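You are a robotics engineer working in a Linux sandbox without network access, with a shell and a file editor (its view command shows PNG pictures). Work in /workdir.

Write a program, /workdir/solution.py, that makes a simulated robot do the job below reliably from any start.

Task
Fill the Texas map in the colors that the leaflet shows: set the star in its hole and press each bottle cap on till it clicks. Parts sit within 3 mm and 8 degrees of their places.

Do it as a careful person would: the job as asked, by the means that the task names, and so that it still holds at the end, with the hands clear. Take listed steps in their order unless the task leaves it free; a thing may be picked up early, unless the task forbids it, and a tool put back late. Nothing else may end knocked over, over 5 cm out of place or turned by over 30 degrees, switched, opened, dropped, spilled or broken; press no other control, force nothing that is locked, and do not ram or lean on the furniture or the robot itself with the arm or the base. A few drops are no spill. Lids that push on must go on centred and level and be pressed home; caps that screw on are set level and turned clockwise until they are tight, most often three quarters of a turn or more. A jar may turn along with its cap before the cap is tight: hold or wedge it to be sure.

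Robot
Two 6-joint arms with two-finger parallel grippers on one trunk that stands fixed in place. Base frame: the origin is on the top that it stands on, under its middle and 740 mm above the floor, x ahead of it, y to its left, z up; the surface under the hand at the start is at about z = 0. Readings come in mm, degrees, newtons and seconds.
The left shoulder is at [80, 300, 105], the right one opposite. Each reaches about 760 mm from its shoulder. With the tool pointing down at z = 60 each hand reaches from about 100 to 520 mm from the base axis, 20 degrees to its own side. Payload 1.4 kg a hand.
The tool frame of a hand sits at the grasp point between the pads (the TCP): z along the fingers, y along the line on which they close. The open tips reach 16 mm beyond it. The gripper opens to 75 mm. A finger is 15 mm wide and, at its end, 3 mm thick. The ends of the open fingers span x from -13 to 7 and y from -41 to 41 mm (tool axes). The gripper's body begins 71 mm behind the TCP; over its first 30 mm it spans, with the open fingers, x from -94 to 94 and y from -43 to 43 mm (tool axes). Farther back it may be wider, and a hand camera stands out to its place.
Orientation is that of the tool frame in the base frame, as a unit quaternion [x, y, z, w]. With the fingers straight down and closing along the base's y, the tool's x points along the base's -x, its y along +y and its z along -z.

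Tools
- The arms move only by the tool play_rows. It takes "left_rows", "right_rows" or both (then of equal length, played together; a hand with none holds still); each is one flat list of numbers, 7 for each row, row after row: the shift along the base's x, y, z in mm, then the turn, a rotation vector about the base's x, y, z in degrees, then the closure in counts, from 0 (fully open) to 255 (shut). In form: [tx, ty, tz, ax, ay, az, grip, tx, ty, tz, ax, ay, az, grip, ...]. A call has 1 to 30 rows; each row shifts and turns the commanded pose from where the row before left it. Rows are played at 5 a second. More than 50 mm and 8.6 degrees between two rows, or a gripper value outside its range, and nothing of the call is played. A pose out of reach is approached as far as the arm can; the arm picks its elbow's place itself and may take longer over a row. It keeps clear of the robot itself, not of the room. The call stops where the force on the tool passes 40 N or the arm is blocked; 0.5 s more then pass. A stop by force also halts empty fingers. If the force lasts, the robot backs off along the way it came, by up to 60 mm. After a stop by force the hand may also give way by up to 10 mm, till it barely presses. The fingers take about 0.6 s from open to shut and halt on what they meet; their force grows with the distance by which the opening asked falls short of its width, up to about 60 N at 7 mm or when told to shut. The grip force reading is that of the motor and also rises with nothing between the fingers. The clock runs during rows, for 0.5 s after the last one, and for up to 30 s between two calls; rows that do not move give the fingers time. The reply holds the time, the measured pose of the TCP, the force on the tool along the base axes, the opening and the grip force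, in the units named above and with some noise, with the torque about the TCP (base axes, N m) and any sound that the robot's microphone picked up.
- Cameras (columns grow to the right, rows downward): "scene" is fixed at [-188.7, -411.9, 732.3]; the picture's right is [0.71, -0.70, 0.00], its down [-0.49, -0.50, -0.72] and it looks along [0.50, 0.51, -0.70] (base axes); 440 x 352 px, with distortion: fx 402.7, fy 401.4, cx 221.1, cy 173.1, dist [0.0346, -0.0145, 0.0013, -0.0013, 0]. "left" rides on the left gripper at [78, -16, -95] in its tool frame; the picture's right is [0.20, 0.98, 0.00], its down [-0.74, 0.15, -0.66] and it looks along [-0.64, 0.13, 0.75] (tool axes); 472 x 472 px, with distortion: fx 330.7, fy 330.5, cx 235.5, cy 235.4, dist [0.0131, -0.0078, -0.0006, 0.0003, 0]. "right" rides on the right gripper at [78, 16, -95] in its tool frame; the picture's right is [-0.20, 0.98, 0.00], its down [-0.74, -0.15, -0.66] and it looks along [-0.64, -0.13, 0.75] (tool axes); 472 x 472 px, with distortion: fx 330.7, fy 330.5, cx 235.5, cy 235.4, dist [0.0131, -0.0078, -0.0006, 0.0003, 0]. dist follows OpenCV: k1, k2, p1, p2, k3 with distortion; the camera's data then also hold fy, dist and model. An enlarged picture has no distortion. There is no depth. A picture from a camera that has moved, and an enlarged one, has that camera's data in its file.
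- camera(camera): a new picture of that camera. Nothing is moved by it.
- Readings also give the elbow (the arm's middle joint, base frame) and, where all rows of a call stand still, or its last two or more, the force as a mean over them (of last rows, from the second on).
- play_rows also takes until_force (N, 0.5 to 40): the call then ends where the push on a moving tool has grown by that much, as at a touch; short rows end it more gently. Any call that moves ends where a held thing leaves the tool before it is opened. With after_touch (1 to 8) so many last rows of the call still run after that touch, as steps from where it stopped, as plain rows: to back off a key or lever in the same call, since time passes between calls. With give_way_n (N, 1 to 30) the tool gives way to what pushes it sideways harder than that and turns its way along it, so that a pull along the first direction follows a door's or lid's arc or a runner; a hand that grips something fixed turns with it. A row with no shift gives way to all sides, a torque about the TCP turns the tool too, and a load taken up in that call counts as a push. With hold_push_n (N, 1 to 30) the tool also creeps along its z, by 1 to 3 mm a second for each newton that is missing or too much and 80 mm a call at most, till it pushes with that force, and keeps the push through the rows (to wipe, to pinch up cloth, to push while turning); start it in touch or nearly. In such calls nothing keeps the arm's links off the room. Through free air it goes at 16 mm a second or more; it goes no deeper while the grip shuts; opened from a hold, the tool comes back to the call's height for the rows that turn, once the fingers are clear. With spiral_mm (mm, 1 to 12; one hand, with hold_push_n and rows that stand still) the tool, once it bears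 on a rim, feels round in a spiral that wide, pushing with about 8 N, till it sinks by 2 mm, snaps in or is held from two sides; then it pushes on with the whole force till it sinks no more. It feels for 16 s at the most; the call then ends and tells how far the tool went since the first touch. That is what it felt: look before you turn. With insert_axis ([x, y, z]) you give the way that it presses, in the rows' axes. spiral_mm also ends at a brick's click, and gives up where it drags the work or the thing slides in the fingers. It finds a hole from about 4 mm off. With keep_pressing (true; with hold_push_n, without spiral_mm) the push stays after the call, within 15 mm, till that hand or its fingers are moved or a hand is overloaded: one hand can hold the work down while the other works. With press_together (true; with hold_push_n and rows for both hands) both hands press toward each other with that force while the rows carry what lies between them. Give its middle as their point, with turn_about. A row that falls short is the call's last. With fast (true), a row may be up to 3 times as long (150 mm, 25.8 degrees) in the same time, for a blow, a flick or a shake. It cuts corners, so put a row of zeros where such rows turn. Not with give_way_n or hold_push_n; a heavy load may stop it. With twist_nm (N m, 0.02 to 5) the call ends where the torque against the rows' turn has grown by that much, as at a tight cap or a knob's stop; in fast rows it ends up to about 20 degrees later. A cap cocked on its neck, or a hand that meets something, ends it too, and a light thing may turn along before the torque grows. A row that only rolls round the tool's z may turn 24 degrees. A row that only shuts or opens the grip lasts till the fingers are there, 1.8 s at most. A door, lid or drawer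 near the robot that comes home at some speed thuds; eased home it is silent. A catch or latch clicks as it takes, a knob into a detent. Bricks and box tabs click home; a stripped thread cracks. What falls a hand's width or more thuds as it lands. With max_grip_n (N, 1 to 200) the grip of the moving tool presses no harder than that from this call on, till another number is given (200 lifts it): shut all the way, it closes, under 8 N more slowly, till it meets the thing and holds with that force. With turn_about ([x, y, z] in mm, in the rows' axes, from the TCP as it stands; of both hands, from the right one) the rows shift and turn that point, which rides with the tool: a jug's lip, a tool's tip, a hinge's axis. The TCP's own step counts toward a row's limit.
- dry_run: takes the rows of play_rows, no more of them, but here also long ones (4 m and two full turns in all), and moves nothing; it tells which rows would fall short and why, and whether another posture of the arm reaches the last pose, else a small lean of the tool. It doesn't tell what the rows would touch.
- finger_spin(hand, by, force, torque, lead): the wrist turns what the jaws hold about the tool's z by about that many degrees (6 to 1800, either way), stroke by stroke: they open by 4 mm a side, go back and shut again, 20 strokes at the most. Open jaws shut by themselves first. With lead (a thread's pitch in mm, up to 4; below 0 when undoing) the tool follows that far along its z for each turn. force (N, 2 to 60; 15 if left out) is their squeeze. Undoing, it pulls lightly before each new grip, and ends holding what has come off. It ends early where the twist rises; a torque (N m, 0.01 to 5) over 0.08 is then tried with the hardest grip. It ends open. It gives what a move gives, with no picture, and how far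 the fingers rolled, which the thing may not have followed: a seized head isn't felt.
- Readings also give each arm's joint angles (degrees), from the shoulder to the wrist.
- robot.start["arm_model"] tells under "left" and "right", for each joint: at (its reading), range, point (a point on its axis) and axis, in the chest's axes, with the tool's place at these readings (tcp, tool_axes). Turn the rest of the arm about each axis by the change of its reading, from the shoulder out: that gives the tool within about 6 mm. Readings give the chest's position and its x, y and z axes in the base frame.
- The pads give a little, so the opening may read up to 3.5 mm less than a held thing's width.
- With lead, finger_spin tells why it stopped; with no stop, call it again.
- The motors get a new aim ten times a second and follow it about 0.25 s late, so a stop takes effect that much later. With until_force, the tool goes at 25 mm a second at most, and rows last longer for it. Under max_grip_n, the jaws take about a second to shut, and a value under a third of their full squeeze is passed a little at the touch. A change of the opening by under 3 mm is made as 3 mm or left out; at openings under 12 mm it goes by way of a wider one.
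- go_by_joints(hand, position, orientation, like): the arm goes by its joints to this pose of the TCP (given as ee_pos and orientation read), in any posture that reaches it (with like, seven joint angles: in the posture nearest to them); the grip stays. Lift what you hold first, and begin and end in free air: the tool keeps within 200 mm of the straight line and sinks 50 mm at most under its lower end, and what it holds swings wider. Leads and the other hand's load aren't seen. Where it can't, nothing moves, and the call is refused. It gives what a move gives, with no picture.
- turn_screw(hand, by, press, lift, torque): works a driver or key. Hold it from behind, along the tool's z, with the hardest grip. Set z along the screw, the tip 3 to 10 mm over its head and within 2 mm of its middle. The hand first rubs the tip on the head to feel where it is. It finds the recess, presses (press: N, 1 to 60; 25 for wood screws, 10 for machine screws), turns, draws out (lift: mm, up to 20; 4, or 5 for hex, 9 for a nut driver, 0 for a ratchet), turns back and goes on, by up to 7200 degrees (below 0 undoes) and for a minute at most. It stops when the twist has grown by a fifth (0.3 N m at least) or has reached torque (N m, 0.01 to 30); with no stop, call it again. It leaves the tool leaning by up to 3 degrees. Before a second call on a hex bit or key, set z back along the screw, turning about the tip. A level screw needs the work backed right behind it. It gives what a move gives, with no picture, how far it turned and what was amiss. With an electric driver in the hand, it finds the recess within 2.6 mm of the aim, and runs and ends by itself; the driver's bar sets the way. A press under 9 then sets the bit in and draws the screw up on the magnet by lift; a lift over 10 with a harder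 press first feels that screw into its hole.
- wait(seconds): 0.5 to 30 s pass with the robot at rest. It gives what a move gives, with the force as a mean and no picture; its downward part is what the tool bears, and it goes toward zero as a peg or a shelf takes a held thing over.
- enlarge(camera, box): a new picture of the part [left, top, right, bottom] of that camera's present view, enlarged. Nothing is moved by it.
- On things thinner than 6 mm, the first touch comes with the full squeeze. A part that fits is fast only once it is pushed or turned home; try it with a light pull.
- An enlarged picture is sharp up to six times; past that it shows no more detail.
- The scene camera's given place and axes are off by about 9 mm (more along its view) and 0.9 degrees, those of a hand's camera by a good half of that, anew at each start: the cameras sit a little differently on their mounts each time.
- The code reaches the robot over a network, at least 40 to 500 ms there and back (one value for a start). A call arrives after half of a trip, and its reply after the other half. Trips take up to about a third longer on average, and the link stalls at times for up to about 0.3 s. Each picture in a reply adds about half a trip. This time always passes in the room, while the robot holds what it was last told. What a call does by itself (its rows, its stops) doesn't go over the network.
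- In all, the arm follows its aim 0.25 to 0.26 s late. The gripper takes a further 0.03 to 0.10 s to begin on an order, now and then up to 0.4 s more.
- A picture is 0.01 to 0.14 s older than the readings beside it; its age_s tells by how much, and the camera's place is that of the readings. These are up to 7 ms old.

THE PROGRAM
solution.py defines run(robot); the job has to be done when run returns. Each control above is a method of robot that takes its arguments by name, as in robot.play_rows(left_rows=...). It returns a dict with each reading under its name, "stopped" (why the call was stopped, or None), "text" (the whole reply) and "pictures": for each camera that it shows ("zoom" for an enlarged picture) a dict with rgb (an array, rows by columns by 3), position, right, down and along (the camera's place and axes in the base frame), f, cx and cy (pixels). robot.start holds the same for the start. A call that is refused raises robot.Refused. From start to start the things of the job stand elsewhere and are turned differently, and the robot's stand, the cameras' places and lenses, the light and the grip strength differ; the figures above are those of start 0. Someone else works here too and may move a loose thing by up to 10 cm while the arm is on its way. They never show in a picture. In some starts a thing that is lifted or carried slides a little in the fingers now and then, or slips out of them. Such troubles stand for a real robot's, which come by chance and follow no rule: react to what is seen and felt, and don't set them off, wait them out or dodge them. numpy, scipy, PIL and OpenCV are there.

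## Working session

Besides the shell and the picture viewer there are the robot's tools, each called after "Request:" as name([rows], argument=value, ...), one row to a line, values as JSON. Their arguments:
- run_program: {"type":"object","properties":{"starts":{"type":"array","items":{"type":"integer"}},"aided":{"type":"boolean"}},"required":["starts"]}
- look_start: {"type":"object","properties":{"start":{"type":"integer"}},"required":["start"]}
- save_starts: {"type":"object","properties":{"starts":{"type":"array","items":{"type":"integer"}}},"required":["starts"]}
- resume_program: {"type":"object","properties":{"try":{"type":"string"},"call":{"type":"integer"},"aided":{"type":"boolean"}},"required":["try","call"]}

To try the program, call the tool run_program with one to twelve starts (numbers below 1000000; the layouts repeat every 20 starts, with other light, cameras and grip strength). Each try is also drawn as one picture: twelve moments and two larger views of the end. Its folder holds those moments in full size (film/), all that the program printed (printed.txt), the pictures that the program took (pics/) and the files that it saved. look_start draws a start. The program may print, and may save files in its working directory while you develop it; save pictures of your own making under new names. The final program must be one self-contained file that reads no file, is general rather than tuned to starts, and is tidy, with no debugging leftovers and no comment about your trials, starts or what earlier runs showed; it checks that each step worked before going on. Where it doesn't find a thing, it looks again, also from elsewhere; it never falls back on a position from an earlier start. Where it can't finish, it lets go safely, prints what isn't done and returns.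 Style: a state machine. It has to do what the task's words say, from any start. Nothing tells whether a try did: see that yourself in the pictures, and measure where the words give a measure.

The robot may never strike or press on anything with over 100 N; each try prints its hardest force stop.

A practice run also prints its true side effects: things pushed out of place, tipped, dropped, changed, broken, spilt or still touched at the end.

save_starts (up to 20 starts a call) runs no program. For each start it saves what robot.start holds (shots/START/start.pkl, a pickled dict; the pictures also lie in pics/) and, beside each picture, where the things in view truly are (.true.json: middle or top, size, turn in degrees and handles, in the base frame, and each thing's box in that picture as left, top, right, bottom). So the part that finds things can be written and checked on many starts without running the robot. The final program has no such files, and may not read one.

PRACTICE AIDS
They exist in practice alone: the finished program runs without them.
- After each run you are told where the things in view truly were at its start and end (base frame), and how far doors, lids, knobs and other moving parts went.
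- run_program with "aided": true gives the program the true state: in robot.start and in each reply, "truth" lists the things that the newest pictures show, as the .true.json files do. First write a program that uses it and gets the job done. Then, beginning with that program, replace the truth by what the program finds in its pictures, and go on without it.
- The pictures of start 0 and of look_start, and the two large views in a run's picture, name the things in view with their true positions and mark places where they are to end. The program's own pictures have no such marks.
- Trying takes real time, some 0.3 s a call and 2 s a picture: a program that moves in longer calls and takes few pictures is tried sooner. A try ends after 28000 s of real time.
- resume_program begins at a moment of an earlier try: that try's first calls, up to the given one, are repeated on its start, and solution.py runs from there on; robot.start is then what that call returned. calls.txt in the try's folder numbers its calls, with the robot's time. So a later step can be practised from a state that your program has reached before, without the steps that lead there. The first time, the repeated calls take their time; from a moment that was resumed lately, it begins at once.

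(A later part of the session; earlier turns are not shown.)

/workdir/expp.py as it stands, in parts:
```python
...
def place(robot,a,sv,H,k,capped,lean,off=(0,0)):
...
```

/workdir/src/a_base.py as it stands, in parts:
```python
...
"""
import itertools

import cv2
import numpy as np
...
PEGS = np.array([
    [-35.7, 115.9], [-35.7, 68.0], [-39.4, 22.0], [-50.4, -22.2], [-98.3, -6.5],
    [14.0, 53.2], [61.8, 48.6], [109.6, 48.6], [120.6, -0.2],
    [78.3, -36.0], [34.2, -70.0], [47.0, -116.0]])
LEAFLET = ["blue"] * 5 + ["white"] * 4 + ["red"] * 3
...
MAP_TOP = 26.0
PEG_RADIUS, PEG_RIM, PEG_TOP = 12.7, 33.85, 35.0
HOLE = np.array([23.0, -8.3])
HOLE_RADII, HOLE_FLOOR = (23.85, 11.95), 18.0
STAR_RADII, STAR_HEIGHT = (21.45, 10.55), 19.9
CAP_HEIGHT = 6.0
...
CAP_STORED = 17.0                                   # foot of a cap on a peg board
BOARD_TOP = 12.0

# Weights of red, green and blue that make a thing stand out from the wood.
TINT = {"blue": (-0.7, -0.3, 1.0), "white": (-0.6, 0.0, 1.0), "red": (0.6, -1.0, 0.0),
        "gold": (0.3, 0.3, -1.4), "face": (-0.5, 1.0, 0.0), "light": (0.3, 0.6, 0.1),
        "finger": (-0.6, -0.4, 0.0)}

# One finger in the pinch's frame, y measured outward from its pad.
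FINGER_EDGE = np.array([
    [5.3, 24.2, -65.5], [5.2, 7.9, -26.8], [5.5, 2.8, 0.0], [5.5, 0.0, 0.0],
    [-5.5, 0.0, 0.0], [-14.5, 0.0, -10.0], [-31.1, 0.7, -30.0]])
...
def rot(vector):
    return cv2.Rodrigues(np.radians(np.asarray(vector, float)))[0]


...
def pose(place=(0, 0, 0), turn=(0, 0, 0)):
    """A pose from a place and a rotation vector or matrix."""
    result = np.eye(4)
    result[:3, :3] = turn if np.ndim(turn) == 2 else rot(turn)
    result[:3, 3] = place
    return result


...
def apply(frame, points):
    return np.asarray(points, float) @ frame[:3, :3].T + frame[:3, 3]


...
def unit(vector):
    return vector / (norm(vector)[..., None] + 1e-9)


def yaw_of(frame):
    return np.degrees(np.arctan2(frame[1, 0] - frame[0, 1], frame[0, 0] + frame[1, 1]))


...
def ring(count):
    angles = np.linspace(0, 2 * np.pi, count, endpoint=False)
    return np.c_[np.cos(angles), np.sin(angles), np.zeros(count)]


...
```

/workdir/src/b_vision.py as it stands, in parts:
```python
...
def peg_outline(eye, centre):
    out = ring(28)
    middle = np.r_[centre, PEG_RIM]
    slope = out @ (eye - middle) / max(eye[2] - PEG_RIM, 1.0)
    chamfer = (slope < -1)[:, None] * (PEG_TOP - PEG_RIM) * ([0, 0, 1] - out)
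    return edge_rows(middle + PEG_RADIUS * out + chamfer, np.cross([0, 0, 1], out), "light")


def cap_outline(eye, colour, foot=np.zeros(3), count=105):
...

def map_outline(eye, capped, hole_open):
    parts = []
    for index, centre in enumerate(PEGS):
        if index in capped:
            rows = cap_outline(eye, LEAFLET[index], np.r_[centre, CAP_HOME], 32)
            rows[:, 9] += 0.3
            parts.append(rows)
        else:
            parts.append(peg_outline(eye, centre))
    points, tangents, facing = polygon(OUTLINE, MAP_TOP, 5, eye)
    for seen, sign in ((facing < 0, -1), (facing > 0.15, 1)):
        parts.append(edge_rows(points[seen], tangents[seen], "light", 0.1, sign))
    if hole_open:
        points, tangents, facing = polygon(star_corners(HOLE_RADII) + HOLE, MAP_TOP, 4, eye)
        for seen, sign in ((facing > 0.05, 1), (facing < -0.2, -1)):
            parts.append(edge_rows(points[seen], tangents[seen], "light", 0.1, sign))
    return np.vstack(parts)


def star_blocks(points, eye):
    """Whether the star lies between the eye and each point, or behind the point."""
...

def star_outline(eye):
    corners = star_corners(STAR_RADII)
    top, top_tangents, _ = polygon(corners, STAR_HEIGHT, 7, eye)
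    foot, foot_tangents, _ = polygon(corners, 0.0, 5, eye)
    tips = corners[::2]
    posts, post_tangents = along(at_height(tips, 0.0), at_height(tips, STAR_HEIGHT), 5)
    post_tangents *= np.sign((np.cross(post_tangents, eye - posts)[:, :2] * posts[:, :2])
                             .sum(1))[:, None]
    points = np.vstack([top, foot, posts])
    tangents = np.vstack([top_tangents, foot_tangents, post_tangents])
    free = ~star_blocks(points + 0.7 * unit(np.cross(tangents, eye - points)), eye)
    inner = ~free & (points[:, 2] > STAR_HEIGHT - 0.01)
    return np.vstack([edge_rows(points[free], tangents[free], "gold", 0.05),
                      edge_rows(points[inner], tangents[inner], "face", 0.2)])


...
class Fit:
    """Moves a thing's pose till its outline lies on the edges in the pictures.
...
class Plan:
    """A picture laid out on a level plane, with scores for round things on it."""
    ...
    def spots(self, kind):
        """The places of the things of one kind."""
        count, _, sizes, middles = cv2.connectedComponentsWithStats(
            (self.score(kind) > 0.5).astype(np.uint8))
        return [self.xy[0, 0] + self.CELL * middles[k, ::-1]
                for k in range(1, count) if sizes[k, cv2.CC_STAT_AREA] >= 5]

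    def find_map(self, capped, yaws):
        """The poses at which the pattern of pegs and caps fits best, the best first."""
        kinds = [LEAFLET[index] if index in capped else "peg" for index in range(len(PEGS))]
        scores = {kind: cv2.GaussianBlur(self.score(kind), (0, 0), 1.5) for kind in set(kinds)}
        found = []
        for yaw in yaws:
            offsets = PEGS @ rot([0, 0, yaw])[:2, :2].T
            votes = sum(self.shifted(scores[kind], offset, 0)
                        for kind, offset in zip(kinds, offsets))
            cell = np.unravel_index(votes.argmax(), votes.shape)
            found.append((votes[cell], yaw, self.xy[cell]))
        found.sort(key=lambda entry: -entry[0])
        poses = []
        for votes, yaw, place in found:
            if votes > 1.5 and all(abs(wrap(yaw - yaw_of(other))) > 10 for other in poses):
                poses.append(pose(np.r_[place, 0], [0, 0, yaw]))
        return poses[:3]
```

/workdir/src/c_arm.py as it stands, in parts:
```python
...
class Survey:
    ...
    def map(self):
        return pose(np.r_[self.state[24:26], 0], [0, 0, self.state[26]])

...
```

Request:
run_program(starts=[2,3], aided=true)

```text
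start 2: the program ran to its end; ended at 98 s after 76 calls; force stops 0; side effects: none; picture: runs/013_start2/film.png
truly, at the start (base frame, mm): texas map board middle [362.0, 3.0, 17.0], turned -92.0 degrees; lone star middle [376.0, -253.0, 22.0], turned -90.0 degrees; red crown cap middle [270.0, 335.0, 20.0], turned -90.0 degrees; blue crown cap middle [270.0, 283.0, 20.0], turned -90.0 degrees; white crown cap middle [270.0, 231.0, 20.0], turned -90.0 degrees; blue crown cap middle [322.0, 335.0, 20.0], turned -90.0 degrees; white crown cap middle [322.0, 283.0, 20.0], turned -90.0 degrees; blue crown cap middle [322.0, 231.0, 20.0], turned -90.0 degrees; red crown cap middle [374.0, 283.0, 20.0], turned -90.0 degrees; white crown cap middle [270.0, -201.0, 20.0], turned -90.0 degrees; blue crown cap middle [270.0, -253.0, 20.0], turned -90.0 degrees; red crown cap middle [270.0, -305.0, 20.0], turned -90.0 degrees; blue crown cap middle [322.0, -253.0, 20.0], turned -90.0 degrees; white crown cap middle [322.0, -305.0, 20.0], turned -90.0 degrees; green crown cap middle [374.0, 335.0, 20.0], turned -90.0 degrees; left peg board middle [322.0, 283.0, 10.0], turned -90.0 degrees
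truly, at the end (base frame, mm): texas map board middle [362.0, 3.0, 17.0], turned -92.0 degrees; lone star middle [355.0, -17.0, 33.0], turned -22.0 degrees; red crown cap middle [270.0, 335.0, 20.0], turned -90.0 degrees; blue crown cap middle [270.0, 283.0, 20.0], turned -90.0 degrees; white crown cap middle [270.0, 231.0, 20.0], turned -90.0 degrees; blue crown cap middle [322.0, 335.0, 20.0], turned -90.0 degrees; white crown cap middle [322.0, 283.0, 20.0], turned -90.0 degrees; blue crown cap middle [322.0, 231.0, 20.0], turned -90.0 degrees; red crown cap middle [374.0, 283.0, 20.0], turned -90.0 degrees; white crown cap middle [270.0, -201.0, 20.0], turned -90.0 degrees; blue crown cap middle [270.0, -253.0, 20.0], turned -90.0 degrees; red crown cap middle [270.0, -305.0, 20.0], turned -90.0 degrees; blue crown cap middle [322.0, -253.0, 20.0], turned -90.0 degrees; white crown cap middle [322.0, -305.0, 20.0], turned -90.0 degrees; green crown cap middle [374.0, 335.0, 20.0], turned -90.0 degrees; left peg board middle [322.0, 283.0, 10.0], turned -90.0 degrees
-256.21   24.87] F [1.  0.1 0.8]  w 55.0 0.0  
shut r t 30.8 p [ 367.97 -256.75   24.92] F [0.9 0.4 1. ] [0.69, 0.21, 0.42] w 36.2 26.3  
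star 0.84 71 [ 367.2  -259.92   11.89] tilt 0.9 inhand [-0.4  -3.29 13.02] [ 0.6   0.36 -4.58]
 r t 34.5 p [ 369.27 -256.27   63.19] F [ 0.1 -0.3 -2.8]  w 36.2 26.5  
left 34.5 [400.0, 297.6, 111.9]
star 0.98 84 [ 368.82 -259.56   49.84] tilt 0.5 inhand [-0.71 -3.31 13.34] [ 0.55  0.02 -4.53]
 r t 38.2 p [344.83 -23.14  65.73] F [-6.5 -5.2 -3.1]  w 36.2 26.5  
map right 1.0 237 [-0.86 -0.55  0.36 -0.1   0.2  -0.01] [0.04 0.03 0.05 0.03 0.05 0.02]
star 0.98 82 [348.6  -24.76  52.06] tilt 0.4 inhand [-0.73 -3.31 13.45] [ 0.44 -0.22 -4.67]
   in hole [ 2.51  2.33 51.83] [-0.04 -0.56 -0.16] F [-6.5 -5.2 -3.1] []
map right 0.99 208 [-0.35  0.36  0.62 -0.05  0.    0.04] [0.04 0.03 0.04 0.03 0.04 0.02]
star 0.93 79 [349.53 -27.83  32.97] tilt 0.4 inhand [-0.36 -3.23 13.17] [ 0.36  0.22 -4.55]
   in hole [-0.32 -0.13 32.57] [0.13 0.39 0.04] F [-0.1 -0.6 -1.5] []
map right 0.98 197 [-0.87  0.69  0.72  0.01  0.02  0.19] [0.04 0.03 0.04 0.03 0.04 0.02]
star 0.88 74 [350.6  -27.77  28.28] tilt 0.2 inhand [-0.42 -3.24 13.17] [ 0.36 -0.04 -4.57]
   in hole [ 0.11 -0.79 27.75] [-0.2  -0.11 -0.36] F [ 2.6  3.5 -0.2] []
map right 1.0 199 [-0.87  1.05  0.61  0.11 -0.07  0.16] [0.04 0.03 0.04 0.03 0.04 0.02]
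   in hole [-1.25  0.39 27.25] [0.08 0.27 0.15] F [ 3.1  2.3 -0.3] []
   in hole [-1.3   0.61 26.04] [0.08 0.27 0.15] F [6.2 5.2 2.8] []
   in hole [-1.32  0.46 25.54] [0.08 0.27 0.15] F [-1.  -1.   2.2] []
   in hole [-1.39  0.8  25.22] [-0.03  0.07  0.15] F [5.3 4.9 9. ] []
   in hole [-1.56  0.84 24.8 ] [-0.09 -0.03  0.25] F [ 5.5  3.9 11.3] []
map right 0.98 194 [-0.9   0.96 -0.95 -0.12 -0.05  0.2 ] [0.04 0.03 0.04 0.03 0.04 0.02]
star 0.86 71 [348.18 -28.06  25.5 ] tilt 0.4 inhand [-0.12 -3.04 12.91] [-0.14  0.05 -4.61]
   in hole [-1.89  0.8  26.41] [ 0.54 -0.13  0.22] F [ 5.5  3.9 11.3] []
   in hole [-1.98  0.53 27.02] [0.66 0.07 0.12] F [-4.8 -4.1  0.5] []
map right 0.99 249 [-0.45  0.41  0.52  0.02 -0.03  0.1 ] [0.04 0.02 0.04 0.03 0.04 0.02]
star 0.83 90 [349.61 -28.37  25.36] tilt 14.7 inhand [-1.8  -3.53 35.39] [-3.81 13.8  -4.14]
   in hole [-1.14  0.48 24.94] [ 4.8  13.87 -0.17] F [-0.1  1.  -1.9] []
left 70.1 [400.0, 297.6, 111.9]
left 82.5 [400.0, 297.6, 111.9]
[400.0, 297.6, 111.9]
[{'name': 'lone star', 'centre': [355.0, -17.0, 33.0], 'size': [42.0, 40.0, 20.0], 'yaw': -22.0, 'tilt': 17, 'foot_top_z': [15.0, 50.0]}]

start 3: the program ran to its end; ended at 77 s after 82 calls; force stops 0; side effects: none; picture: runs/013_start3/film.png
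truly, at the start (base frame, mm): texas map board middle [250.0, -20.0, 17.0], turned -90.0 degrees; lone star middle [313.0, -234.0, 18.0], turned 21.0 degrees; red crown cap middle [170.0, 285.0, 20.0], turned -90.0 degrees; blue crown cap middle [170.0, 233.0, 20.0], turned -90.0 degrees; white crown cap middle [170.0, 181.0, 20.0], turned -90.0 degrees; blue crown cap middle [222.0, 285.0, 20.0], turned -90.0 degrees; white crown cap middle [222.0, 233.0, 20.0], turned -90.0 degrees; blue crown cap middle [222.0, 181.0, 20.0], turned -90.0 degrees; red crown cap middle [274.0, 233.0, 20.0], turned -90.0 degrees; white crown cap middle [170.0, -251.0, 20.0], turned -90.0 degrees; blue crown cap middle [170.0, -303.0, 20.0], turned -90.0 degrees; red crown cap middle [170.0, -355.0, 20.0], turned -90.0 degrees; blue crown cap middle [222.0, -303.0, 20.0], turned -90.0 degrees; white crown cap middle [222.0, -355.0, 20.0], turned -90.0 degrees; green crown cap middle [274.0, 285.0, 20.0], turned -90.0 degrees; green crown cap middle [222.0, -251.0, 20.0], turned -90.0 degrees
truly, at the end (base frame, mm): texas map board middle [250.0, -20.0, 17.0], turned -90.0 degrees; lone star middle [239.0, -42.0, 29.0], turned 54.0 degrees; red crown cap middle [170.0, 285.0, 20.0], turned -90.0 degrees; blue crown cap middle [170.0, 233.0, 20.0], turned -90.0 degrees; white crown cap middle [170.0, 181.0, 20.0], turned -90.0 degrees; blue crown cap middle [222.0, 285.0, 20.0], turned -90.0 degrees; white crown cap middle [222.0, 233.0, 20.0], turned -90.0 degrees; blue crown cap middle [222.0, 181.0, 20.0], turned -90.0 degrees; red crown cap middle [274.0, 233.0, 20.0], turned -90.0 degrees; white crown cap middle [170.0, -251.0, 20.0], turned -90.0 degrees; blue crown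 cap middle [170.0, -303.0, 20.0], turned -90.0 degrees; red crown cap middle [170.0, -355.0, 20.0], turned -90.0 degrees; blue crown cap middle [222.0, -303.0, 20.0], turned -90.0 degrees; white crown cap middle [222.0, -355.0, 20.0], turned -90.0 degrees; green crown cap middle [274.0, 285.0, 20.0], turned -90.0 degrees; right peg board middle [222.0, -303.0, 10.0], turned -90.0 degrees
8.91  1.38]
 r t 29.8 p [ 321.42 -237.4    59.69] F [-0.7  0.5 -1.7]  w 36.0 26.5  
left 29.8 [400.0, 298.0, 116.4]
star 0.79 64 [ 316.84 -240.24   46.76] tilt 29.7 inhand [ 2.95 -3.42 13.26] [-0.07 18.87  1.18]
 r t 31.9 p [247.84 -47.07  64.8 ] F [1.2 0.  1. ]  w 36.0 26.0  
map right 0.91 235 [-0.09  1.24 -0.17  0.24  0.1  -0.01] [0.04 0.03 0.04 0.02 0.03 0.02]
star 0.89 71 [252.06 -48.52  51.65] tilt 0.8 inhand [ 3.26 -3.35 12.92] [ 0.12 19.59  1.04]
   in hole [-1.4   0.31 51.79] [-0.46  0.78  0.45] F [1.2 0.  1. ] []
map right 0.93 218 [-0.88  1.39 -0.17  0.05  0.17  0.07] [0.04 0.04 0.04 0.02 0.03 0.02]
star 0.89 71 [253.94 -47.06  32.66] tilt 1.4 inhand [ 2.77 -3.38 13.52] [-0.34 18.32  0.85]
   in hole [ 0.68 -0.6  32.78] [ 0.09 -1.46  0.28] F [-1.  -0.8 -1.5] []
map right 0.93 208 [-0.3   0.76 -0.03  0.11  0.02  0.03] [0.04 0.04 0.04 0.02 0.03 0.02]
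star 0.86 70 [252.56 -47.43  28.87] tilt 0.2 inhand [ 3.09 -3.3  13.17] [-0.25 18.5   0.92]
   in hole [-0.33  0.92 28.93] [-0.06  0.31  0.04] F [ 0.7  1.4 -0.4] []
map right 0.94 206 [ 0.01  0.2  -0.16  0.05  0.12 -0.08] [0.04 0.04 0.03 0.02 0.03 0.02]
   in hole [-0.29  0.61 27.94] [-0.07  0.06  0.04] F [-1.2 -2.6 -0.9] []
   in hole [ 0.38  0.68 26.17] [-0.02 -0.09  0.04] F [-1.3 -0.5  0.5] []
   in hole [ 0.57  0.76 24.47] [-0.02 -0.09  0.03] F [-0.8  0.   1.1] []
   in hole [ 0.76  0.57 21.98] [-0.02 -0.09  0.04] F [0.8 2.1 1.2] []
   in hole [ 0.66  0.33 19.87] [-0.12 -0.04  0.03] F [1.4 0.9 0.1] []
   in hole [ 1.42  0.61 18.47] [-0.07 -0.19  0.04] F [0.  0.5 3.1] []
   in hole [ 1.5   0.52 18.01] [-0.12 -0.19  0.28] F [1.1 0.9 7.2] []
   in hole [ 1.51  0.3  17.23] [-0.07 -0.34  0.29] F [ 0.3  1.  11.8] []
map right 0.9 185 [ 0.11 -0.1  -1.44 -0.02  0.18 -0.06] [0.04 0.04 0.03 0.02 0.03 0.02]
star 0.73 61 [259.09 -41.46  13.01] tilt 2.5 inhand [-2.1  -3.86 19.26] [-0.66 16.41  1.27]
   in hole [ 8.51  0.1  14.43] [ 0.39 -2.52  0.01] F [ 0.3  1.  11.8] []
   in hole [ 8.41  0.21 15.73] [ 0.39 -2.52  0.01] F [-2.6 -4.1 -0.3] []
map right 0.96 215 [-0.04  0.07  0.28  0.03  0.1  -0.05] [0.04 0.04 0.04 0.03 0.03 0.02]
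star 0.75 80 [252.89 -48.52  19.96] tilt 0.4 inhand [11.66 -2.93 33.32] [-0.26 18.24  1.29]
   in hole [-0.71  0.65 19.72] [-0.04 -0.46 -0.1 ] F [ 0.2  0.1 -1.4] []
left 57.3 [400.0, 298.0, 116.5]
left 65.9 [400.0, 298.0, 116.5]
[400.0, 298.0, 116.5]
[{'name': 'lone star', 'centre': [239.0, -42.0, 29.0], 'size': [42.0, 40.0, 20.0], 'yaw': 54.0, 'tilt': 0, 'foot_top_z': [19.0, 39.0]}]
```

```bash
cd /workdir && for s in 2 3; do grep -v "^map" runs/013_start$s/printed.txt | cut -c1-170 | head -24; done
```

```text
True
True
[-0.12 -0.34  0.41  1.34  1.95 -0.81  0.19 -0.06 -0.17  0.02 -0.01 -0.05] [358.17  -5.31 -93.38]
[399.9, 297.7, 111.8]
left 6.8 [400.0, 297.5, 111.8]
star 0.94 102 [ 365.43 -260.14   12.5 ] tilt 1.2 inhand [ 8.11 -1.18 54.84] [ 1.34  0.83 25.9 ]
0 0 2 20.782624461507893 11.940784316655623
star 0.84 95 [ 366.47 -259.87   12.08] tilt 0.6 inhand [-1.79 -2.12 47.91] [-1.52 -0.73 -0.25]
star 0.8 90 [ 366.44 -259.84   11.6 ] tilt 0.2 inhand [ 0.63 -3.11 28.14] [0.64 0.39 0.14]
star 0.84 93 [ 366.35 -258.5    11.7 ] tilt 0.2 inhand [ 0.59 -2.73 13.15] [0.41 0.01 0.05]
 r t 27.8 p [ 367.78 -256.21   24.87] F [1.  0.1 0.8]  w 55.0 0.0  
shut r t 30.8 p [ 367.97 -256.75   24.92] F [0.9 0.4 1. ] [0.69, 0.21, 0.42] w 36.2 26.3  
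star 0.84 71 [ 367.2  -259.92   11.89] tilt 0.9 inhand [-0.4  -3.29 13.02] [ 0.6   0.36 -4.58]
 r t 34.5 p [ 369.27 -256.27   63.19] F [ 0.1 -0.3 -2.8]  w 36.2 26.5  
left 34.5 [400.0, 297.6, 111.9]
star 0.98 84 [ 368.82 -259.56   49.84] tilt 0.5 inhand [-0.71 -3.31 13.34] [ 0.55  0.02 -4.53]
 r t 38.2 p [344.83 -23.14  65.73] F [-6.5 -5.2 -3.1]  w 36.2 26.5  
star 0.98 82 [348.6  -24.76  52.06] tilt 0.4 inhand [-0.73 -3.31 13.45] [ 0.44 -0.22 -4.67]
   in hole [ 2.51  2.33 51.83] [-0.04 -0.56 -0.16] F [-6.5 -5.2 -3.1] []
star 0.93 79 [349.53 -27.83  32.97] tilt 0.4 inhand [-0.36 -3.23 13.17] [ 0.36  0.22 -4.55]
   in hole [-0.32 -0.13 32.57] [0.13 0.39 0.04] F [-0.1 -0.6 -1.5] []
star 0.88 74 [350.6  -27.77  28.28] tilt 0.2 inhand [-0.42 -3.24 13.17] [ 0.36 -0.04 -4.57]
   in hole [ 0.11 -0.79 27.75] [-0.2  -0.11 -0.36] F [ 2.6  3.5 -0.2] []
   in hole [-1.25  0.39 27.25] [0.08 0.27 0.15] F [ 3.1  2.3 -0.3] []
True
True
[ 0.96 -0.04 -0.71 -1.97  3.19 -2.4   0.08  0.25  0.31  0.01  0.01 -0.16] [261.14 -25.43 -91.2 ]
[399.9, 297.9, 116.4]
left 5.7 [400.0, 297.9, 116.4]
star 0.82 85 [ 318.03 -240.73    8.54] tilt 30.0 inhand [ 5.67 -0.56 55.51] [-7.15 28.95 -3.65]
0 20 2 12.213234988799698 21.307805019474223
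star 0.83 89 [ 316.1  -240.87    9.88] tilt 30.3 inhand [ 0.57 -7.73 45.54] [-0.06 20.52 -0.31]
star 0.86 90 [ 316.19 -240.35   10.33] tilt 30.3 inhand [ 4.26 -3.77 25.58] [ 0.19 20.22 -0.51]
star 0.81 85 [ 316.44 -239.92    9.81] tilt 30.7 inhand [ 4.76 -3.63 12.14] [ 0.19 20.13  0.04]
 r t 25.1 p [ 322.43 -236.28   21.39] F [-2.5  0.1  0.2]  w 55.0 0.1  
shut r t 27.2 p [ 322.46 -237.03   21.07] F [ 2.  -0.2  0.8] [0.34, 0.14, 0.0] w 36.0 26.3  
star 0.76 60 [ 316.8  -240.37   10.34] tilt 29.6 inhand [ 4.47 -3.32 11.29] [ 0.36 18.91  1.38]
 r t 29.8 p [ 321.42 -237.4    59.69] F [-0.7  0.5 -1.7]  w 36.0 26.5  
left 29.8 [400.0, 298.0, 116.4]
star 0.79 64 [ 316.84 -240.24   46.76] tilt 29.7 inhand [ 2.95 -3.42 13.26] [-0.07 18.87  1.18]
 r t 31.9 p [247.84 -47.07  64.8 ] F [1.2 0.  1. ]  w 36.0 26.0  
star 0.89 71 [252.06 -48.52  51.65] tilt 0.8 inhand [ 3.26 -3.35 12.92] [ 0.12 19.59  1.04]
   in hole [-1.4   0.31 51.79] [-0.46  0.78  0.45] F [1.2 0.  1. ] []
star 0.89 71 [253.94 -47.06  32.66] tilt 1.4 inhand [ 2.77 -3.38 13.52] [-0.34 18.32  0.85]
   in hole [ 0.68 -0.6  32.78] [ 0.09 -1.46  0.28] F [-1.  -0.8 -1.5] []
star 0.86 70 [252.56 -47.43  28.87] tilt 0.2 inhand [ 3.09 -3.3  13.17] [-0.25 18.5   0.92]
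   in hole [-0.33  0.92 28.93] [-0.06  0.31  0.04] F [ 0.7  1.4 -0.4] []
   in hole [-0.29  0.61 27.94] [-0.07  0.06  0.04] F [-1.2 -2.6 -0.9] []
```

```bash
cd /workdir && cp -r src src_v0 && python3 - <<'E'
import re
s=open('src/a_base.py').read()
s=s.replace('import itertools\n','import itertools\nfrom collections import Counter, namedtuple\n')
s=s.replace('HOLE_RADII, HOLE_FLOOR = (23.85, 11.95), 18.0','HOLE_RADII, HOLE_FLOOR = (23.85, 11.95), 19.2')
s=s.replace('''CAP_HEIGHT = 6.0
CAP_SKIRT, CAP_CROWN = (15.53, 0.0), (13.66, 5.72)    # radius and height of the two rims
CAP_HOME = 31.8                                     # foot of a cap that is pressed home
CAP_STORED = 17.0                                   # foot of a cap on a peg board
BOARD_TOP = 12.0
''','''CAP_HEIGHT = 6.0
CAP_SKIRT, CAP_CROWN = (15.53, 0.0), (13.66, 5.72)  # radius and height of the two rims
CAP_HOME = 31.8                                     # foot of a cap that is pressed home
CAP_STORED = 17.0                                   # foot of a cap on a peg board
BOARD_TOP = 12.0

# A part is a thing with the pose of its foot; a seat is a part's place on the map.
# The seats are in the leaflet's order.
Part = namedtuple("Part", "kind pose")
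Seat = namedtuple("Seat", "kind place rim")
KINDS = ("star", "blue", "white", "red")
SEATS = [Seat("star", (*HOLE, HOLE_FLOOR), MAP_TOP)]
SEATS += [Seat(colour, (*peg, CAP_HOME), PEG_TOP) for colour, peg in zip(LEAFLET, PEGS)]
''')
s=s.replace('"gold": (0.3','"star": (0.3')
open('src/a_base.py','w').write(s)
s=open('src/b_vision.py').read()
s=s.replace('"gold"','"star"')
s=s.replace('''def map_outline(eye, capped, hole_open):
    parts = []
    for index, centre in enumerate(PEGS):
        if index in capped:
            rows = cap_outline(eye, LEAFLET[index], np.r_[centre, CAP_HOME], 32)
            rows[:, 9] += 0.3
            parts.append(rows)
        else:
            parts.append(peg_outline(eye, centre))
''','''def map_outline(eye, filled):
    parts = []
    for seat in SEATS[1:]:
        if seat in filled:
            rows = cap_outline(eye, seat.kind, np.array(seat.place), 32)
            rows[:, 9] += 0.15
            parts.append(rows)
        else:
            parts.append(peg_outline(eye, seat.place[:2]))
''').replace('    if hole_open:\n','    if SEATS[0] not in filled:\n')
s=s.replace('''def star_outline(eye):
''','''def star_outline(eye, sunk=0.0):
''').replace('''    free = ~star_blocks(points + 0.7 * unit(np.cross(tangents, eye - points)), eye)
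    inner = ~free & (points[:, 2] > STAR_HEIGHT - 0.01)
''','''    free = ~star_blocks(points + 0.7 * unit(np.cross(tangents, eye - points)), eye)
    free &= points[:, 2] >= sunk
    inner = ~free & (points[:, 2] > STAR_HEIGHT - 0.01)
''')
s=s.replace('''    def find_map(self, capped, yaws):''','''    def find_map(self, filled, yaws):''').replace('''[LEAFLET[index] if index in capped else "peg" for index in range(len(PEGS))]''','''[seat.kind if seat in filled else "peg" for seat in SEATS[1:]]''')
s+='''
def hull_of(kind):
    radius, height = (STAR_RADII[0], STAR_HEIGHT) if kind == "star" else (16.0, CAP_HEIGHT)
    return np.vstack([radius * ring(16), radius * ring(16) + [0, 0, height]])


def middle_of(part):
    return apply(part.pose, hull_of(part.kind).mean(0))


def fit_part(view, part, shift, turn, sunk=0.0):
    """Fits a part that may be off its guessed pose by about that shift and turn."""
    reaches = [reach for reach in (6, 5, 4, 3) if reach <= shift] + [2, 1.2, 0.8]
    if part.kind == "star":
        return Fit([view], lambda eye: star_outline(eye, sunk), part.pose,
                   [shift] * 3 + [turn] * 3, reaches)
    return Fit([view], lambda eye: cap_outline(eye, part.kind), part.pose,
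               [shift] * 3 + [turn] * 3, reaches)


def best_fit(view, kind, guesses, shift, turn, sunk=0.0):
    """The best fit from several guesses, or None if none of them fits."""
    best = None
    for guess in guesses:
        fit = fit_part(view, Part(kind, guess), shift, turn, sunk)
        if fit.count >= 30 and (best is None or fit.share > best.share):
            best = fit
            if fit.share > 0.92:
                break
    return best if best and best.share > (0.68 if kind == "star" else 0.8) else None


def lies(kind, middle):
    """The ways in which a part may lie with its middle at a point."""
    tilts = [(0, 0, 0)] + list(22 * np.roll(ring(4), -1, axis=0))
    yaws = range(0, 72, 12) if kind == "star" else [0]
    return [pose(middle, rot(tilt) @ rot([0, 0, yaw])) @ pose(-hull_of(kind).mean(0))
            for tilt in tilts for yaw in yaws]


def find_parts(view, middle, radius):
    """The star and the caps of the leaflet's colours that a picture shows round a place."""
    plan, parts = Plan(view, 20.0, middle, radius), []
    for kind in KINDS:
        for spot in plan.spots(kind):
            fit = best_fit(view, kind, lies(kind, np.r_[spot, 20.0]), 6, 8 if kind == "star" else 3)
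            if fit and -8 < fit.pose[2, 3] < PEG_TOP + 8:
                parts.append(Part(kind, fit.pose))
    return parts


def find_map(view, filled, guess):
    """The map's pose in a hand's picture, near the guess or elsewhere; None if it isn't seen."""
    def outline(eye):
        return map_outline(eye, filled)

    fit = Fit([view], outline, guess, [4, 4, 4, 1.5, 1.5, 1.5], (4, 3, 2, 1, 0.7))
    if fit.share > 0.75 and fit.count > 50:
        return fit.pose
    plan = Plan(view, PEG_RIM, guess[:2, 3], 260)
    for yaws in (yaw_of(guess) + np.arange(-9, 10, 3), range(0, 360, 3)):
        for candidate in plan.find_map(filled, yaws):
            fit = Fit([view], outline, candidate, [15, 15, 15, 4, 4, 4], (6, 5, 4, 3, 2, 1, 0.7))
            if fit.share > 0.75 and fit.count > 120:
                return fit.pose
    return None

'''
open('src/b_vision.py','w').write(s)
E
grep -n "CAP_SKIRT\|Seat" src/a_base.py
```

```text
34:CAP_SKIRT, CAP_CROWN = (15.53, 0.0), (13.66, 5.72)  # radius and height of the two rims
42:Seat = namedtuple("Seat", "kind place rim")
44:SEATS = [Seat("star", (*HOLE, HOLE_FLOOR), MAP_TOP)]
45:SEATS += [Seat(colour, (*peg, CAP_HOME), PEG_TOP) for colour, peg in zip(LEAFLET, PEGS)]
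```

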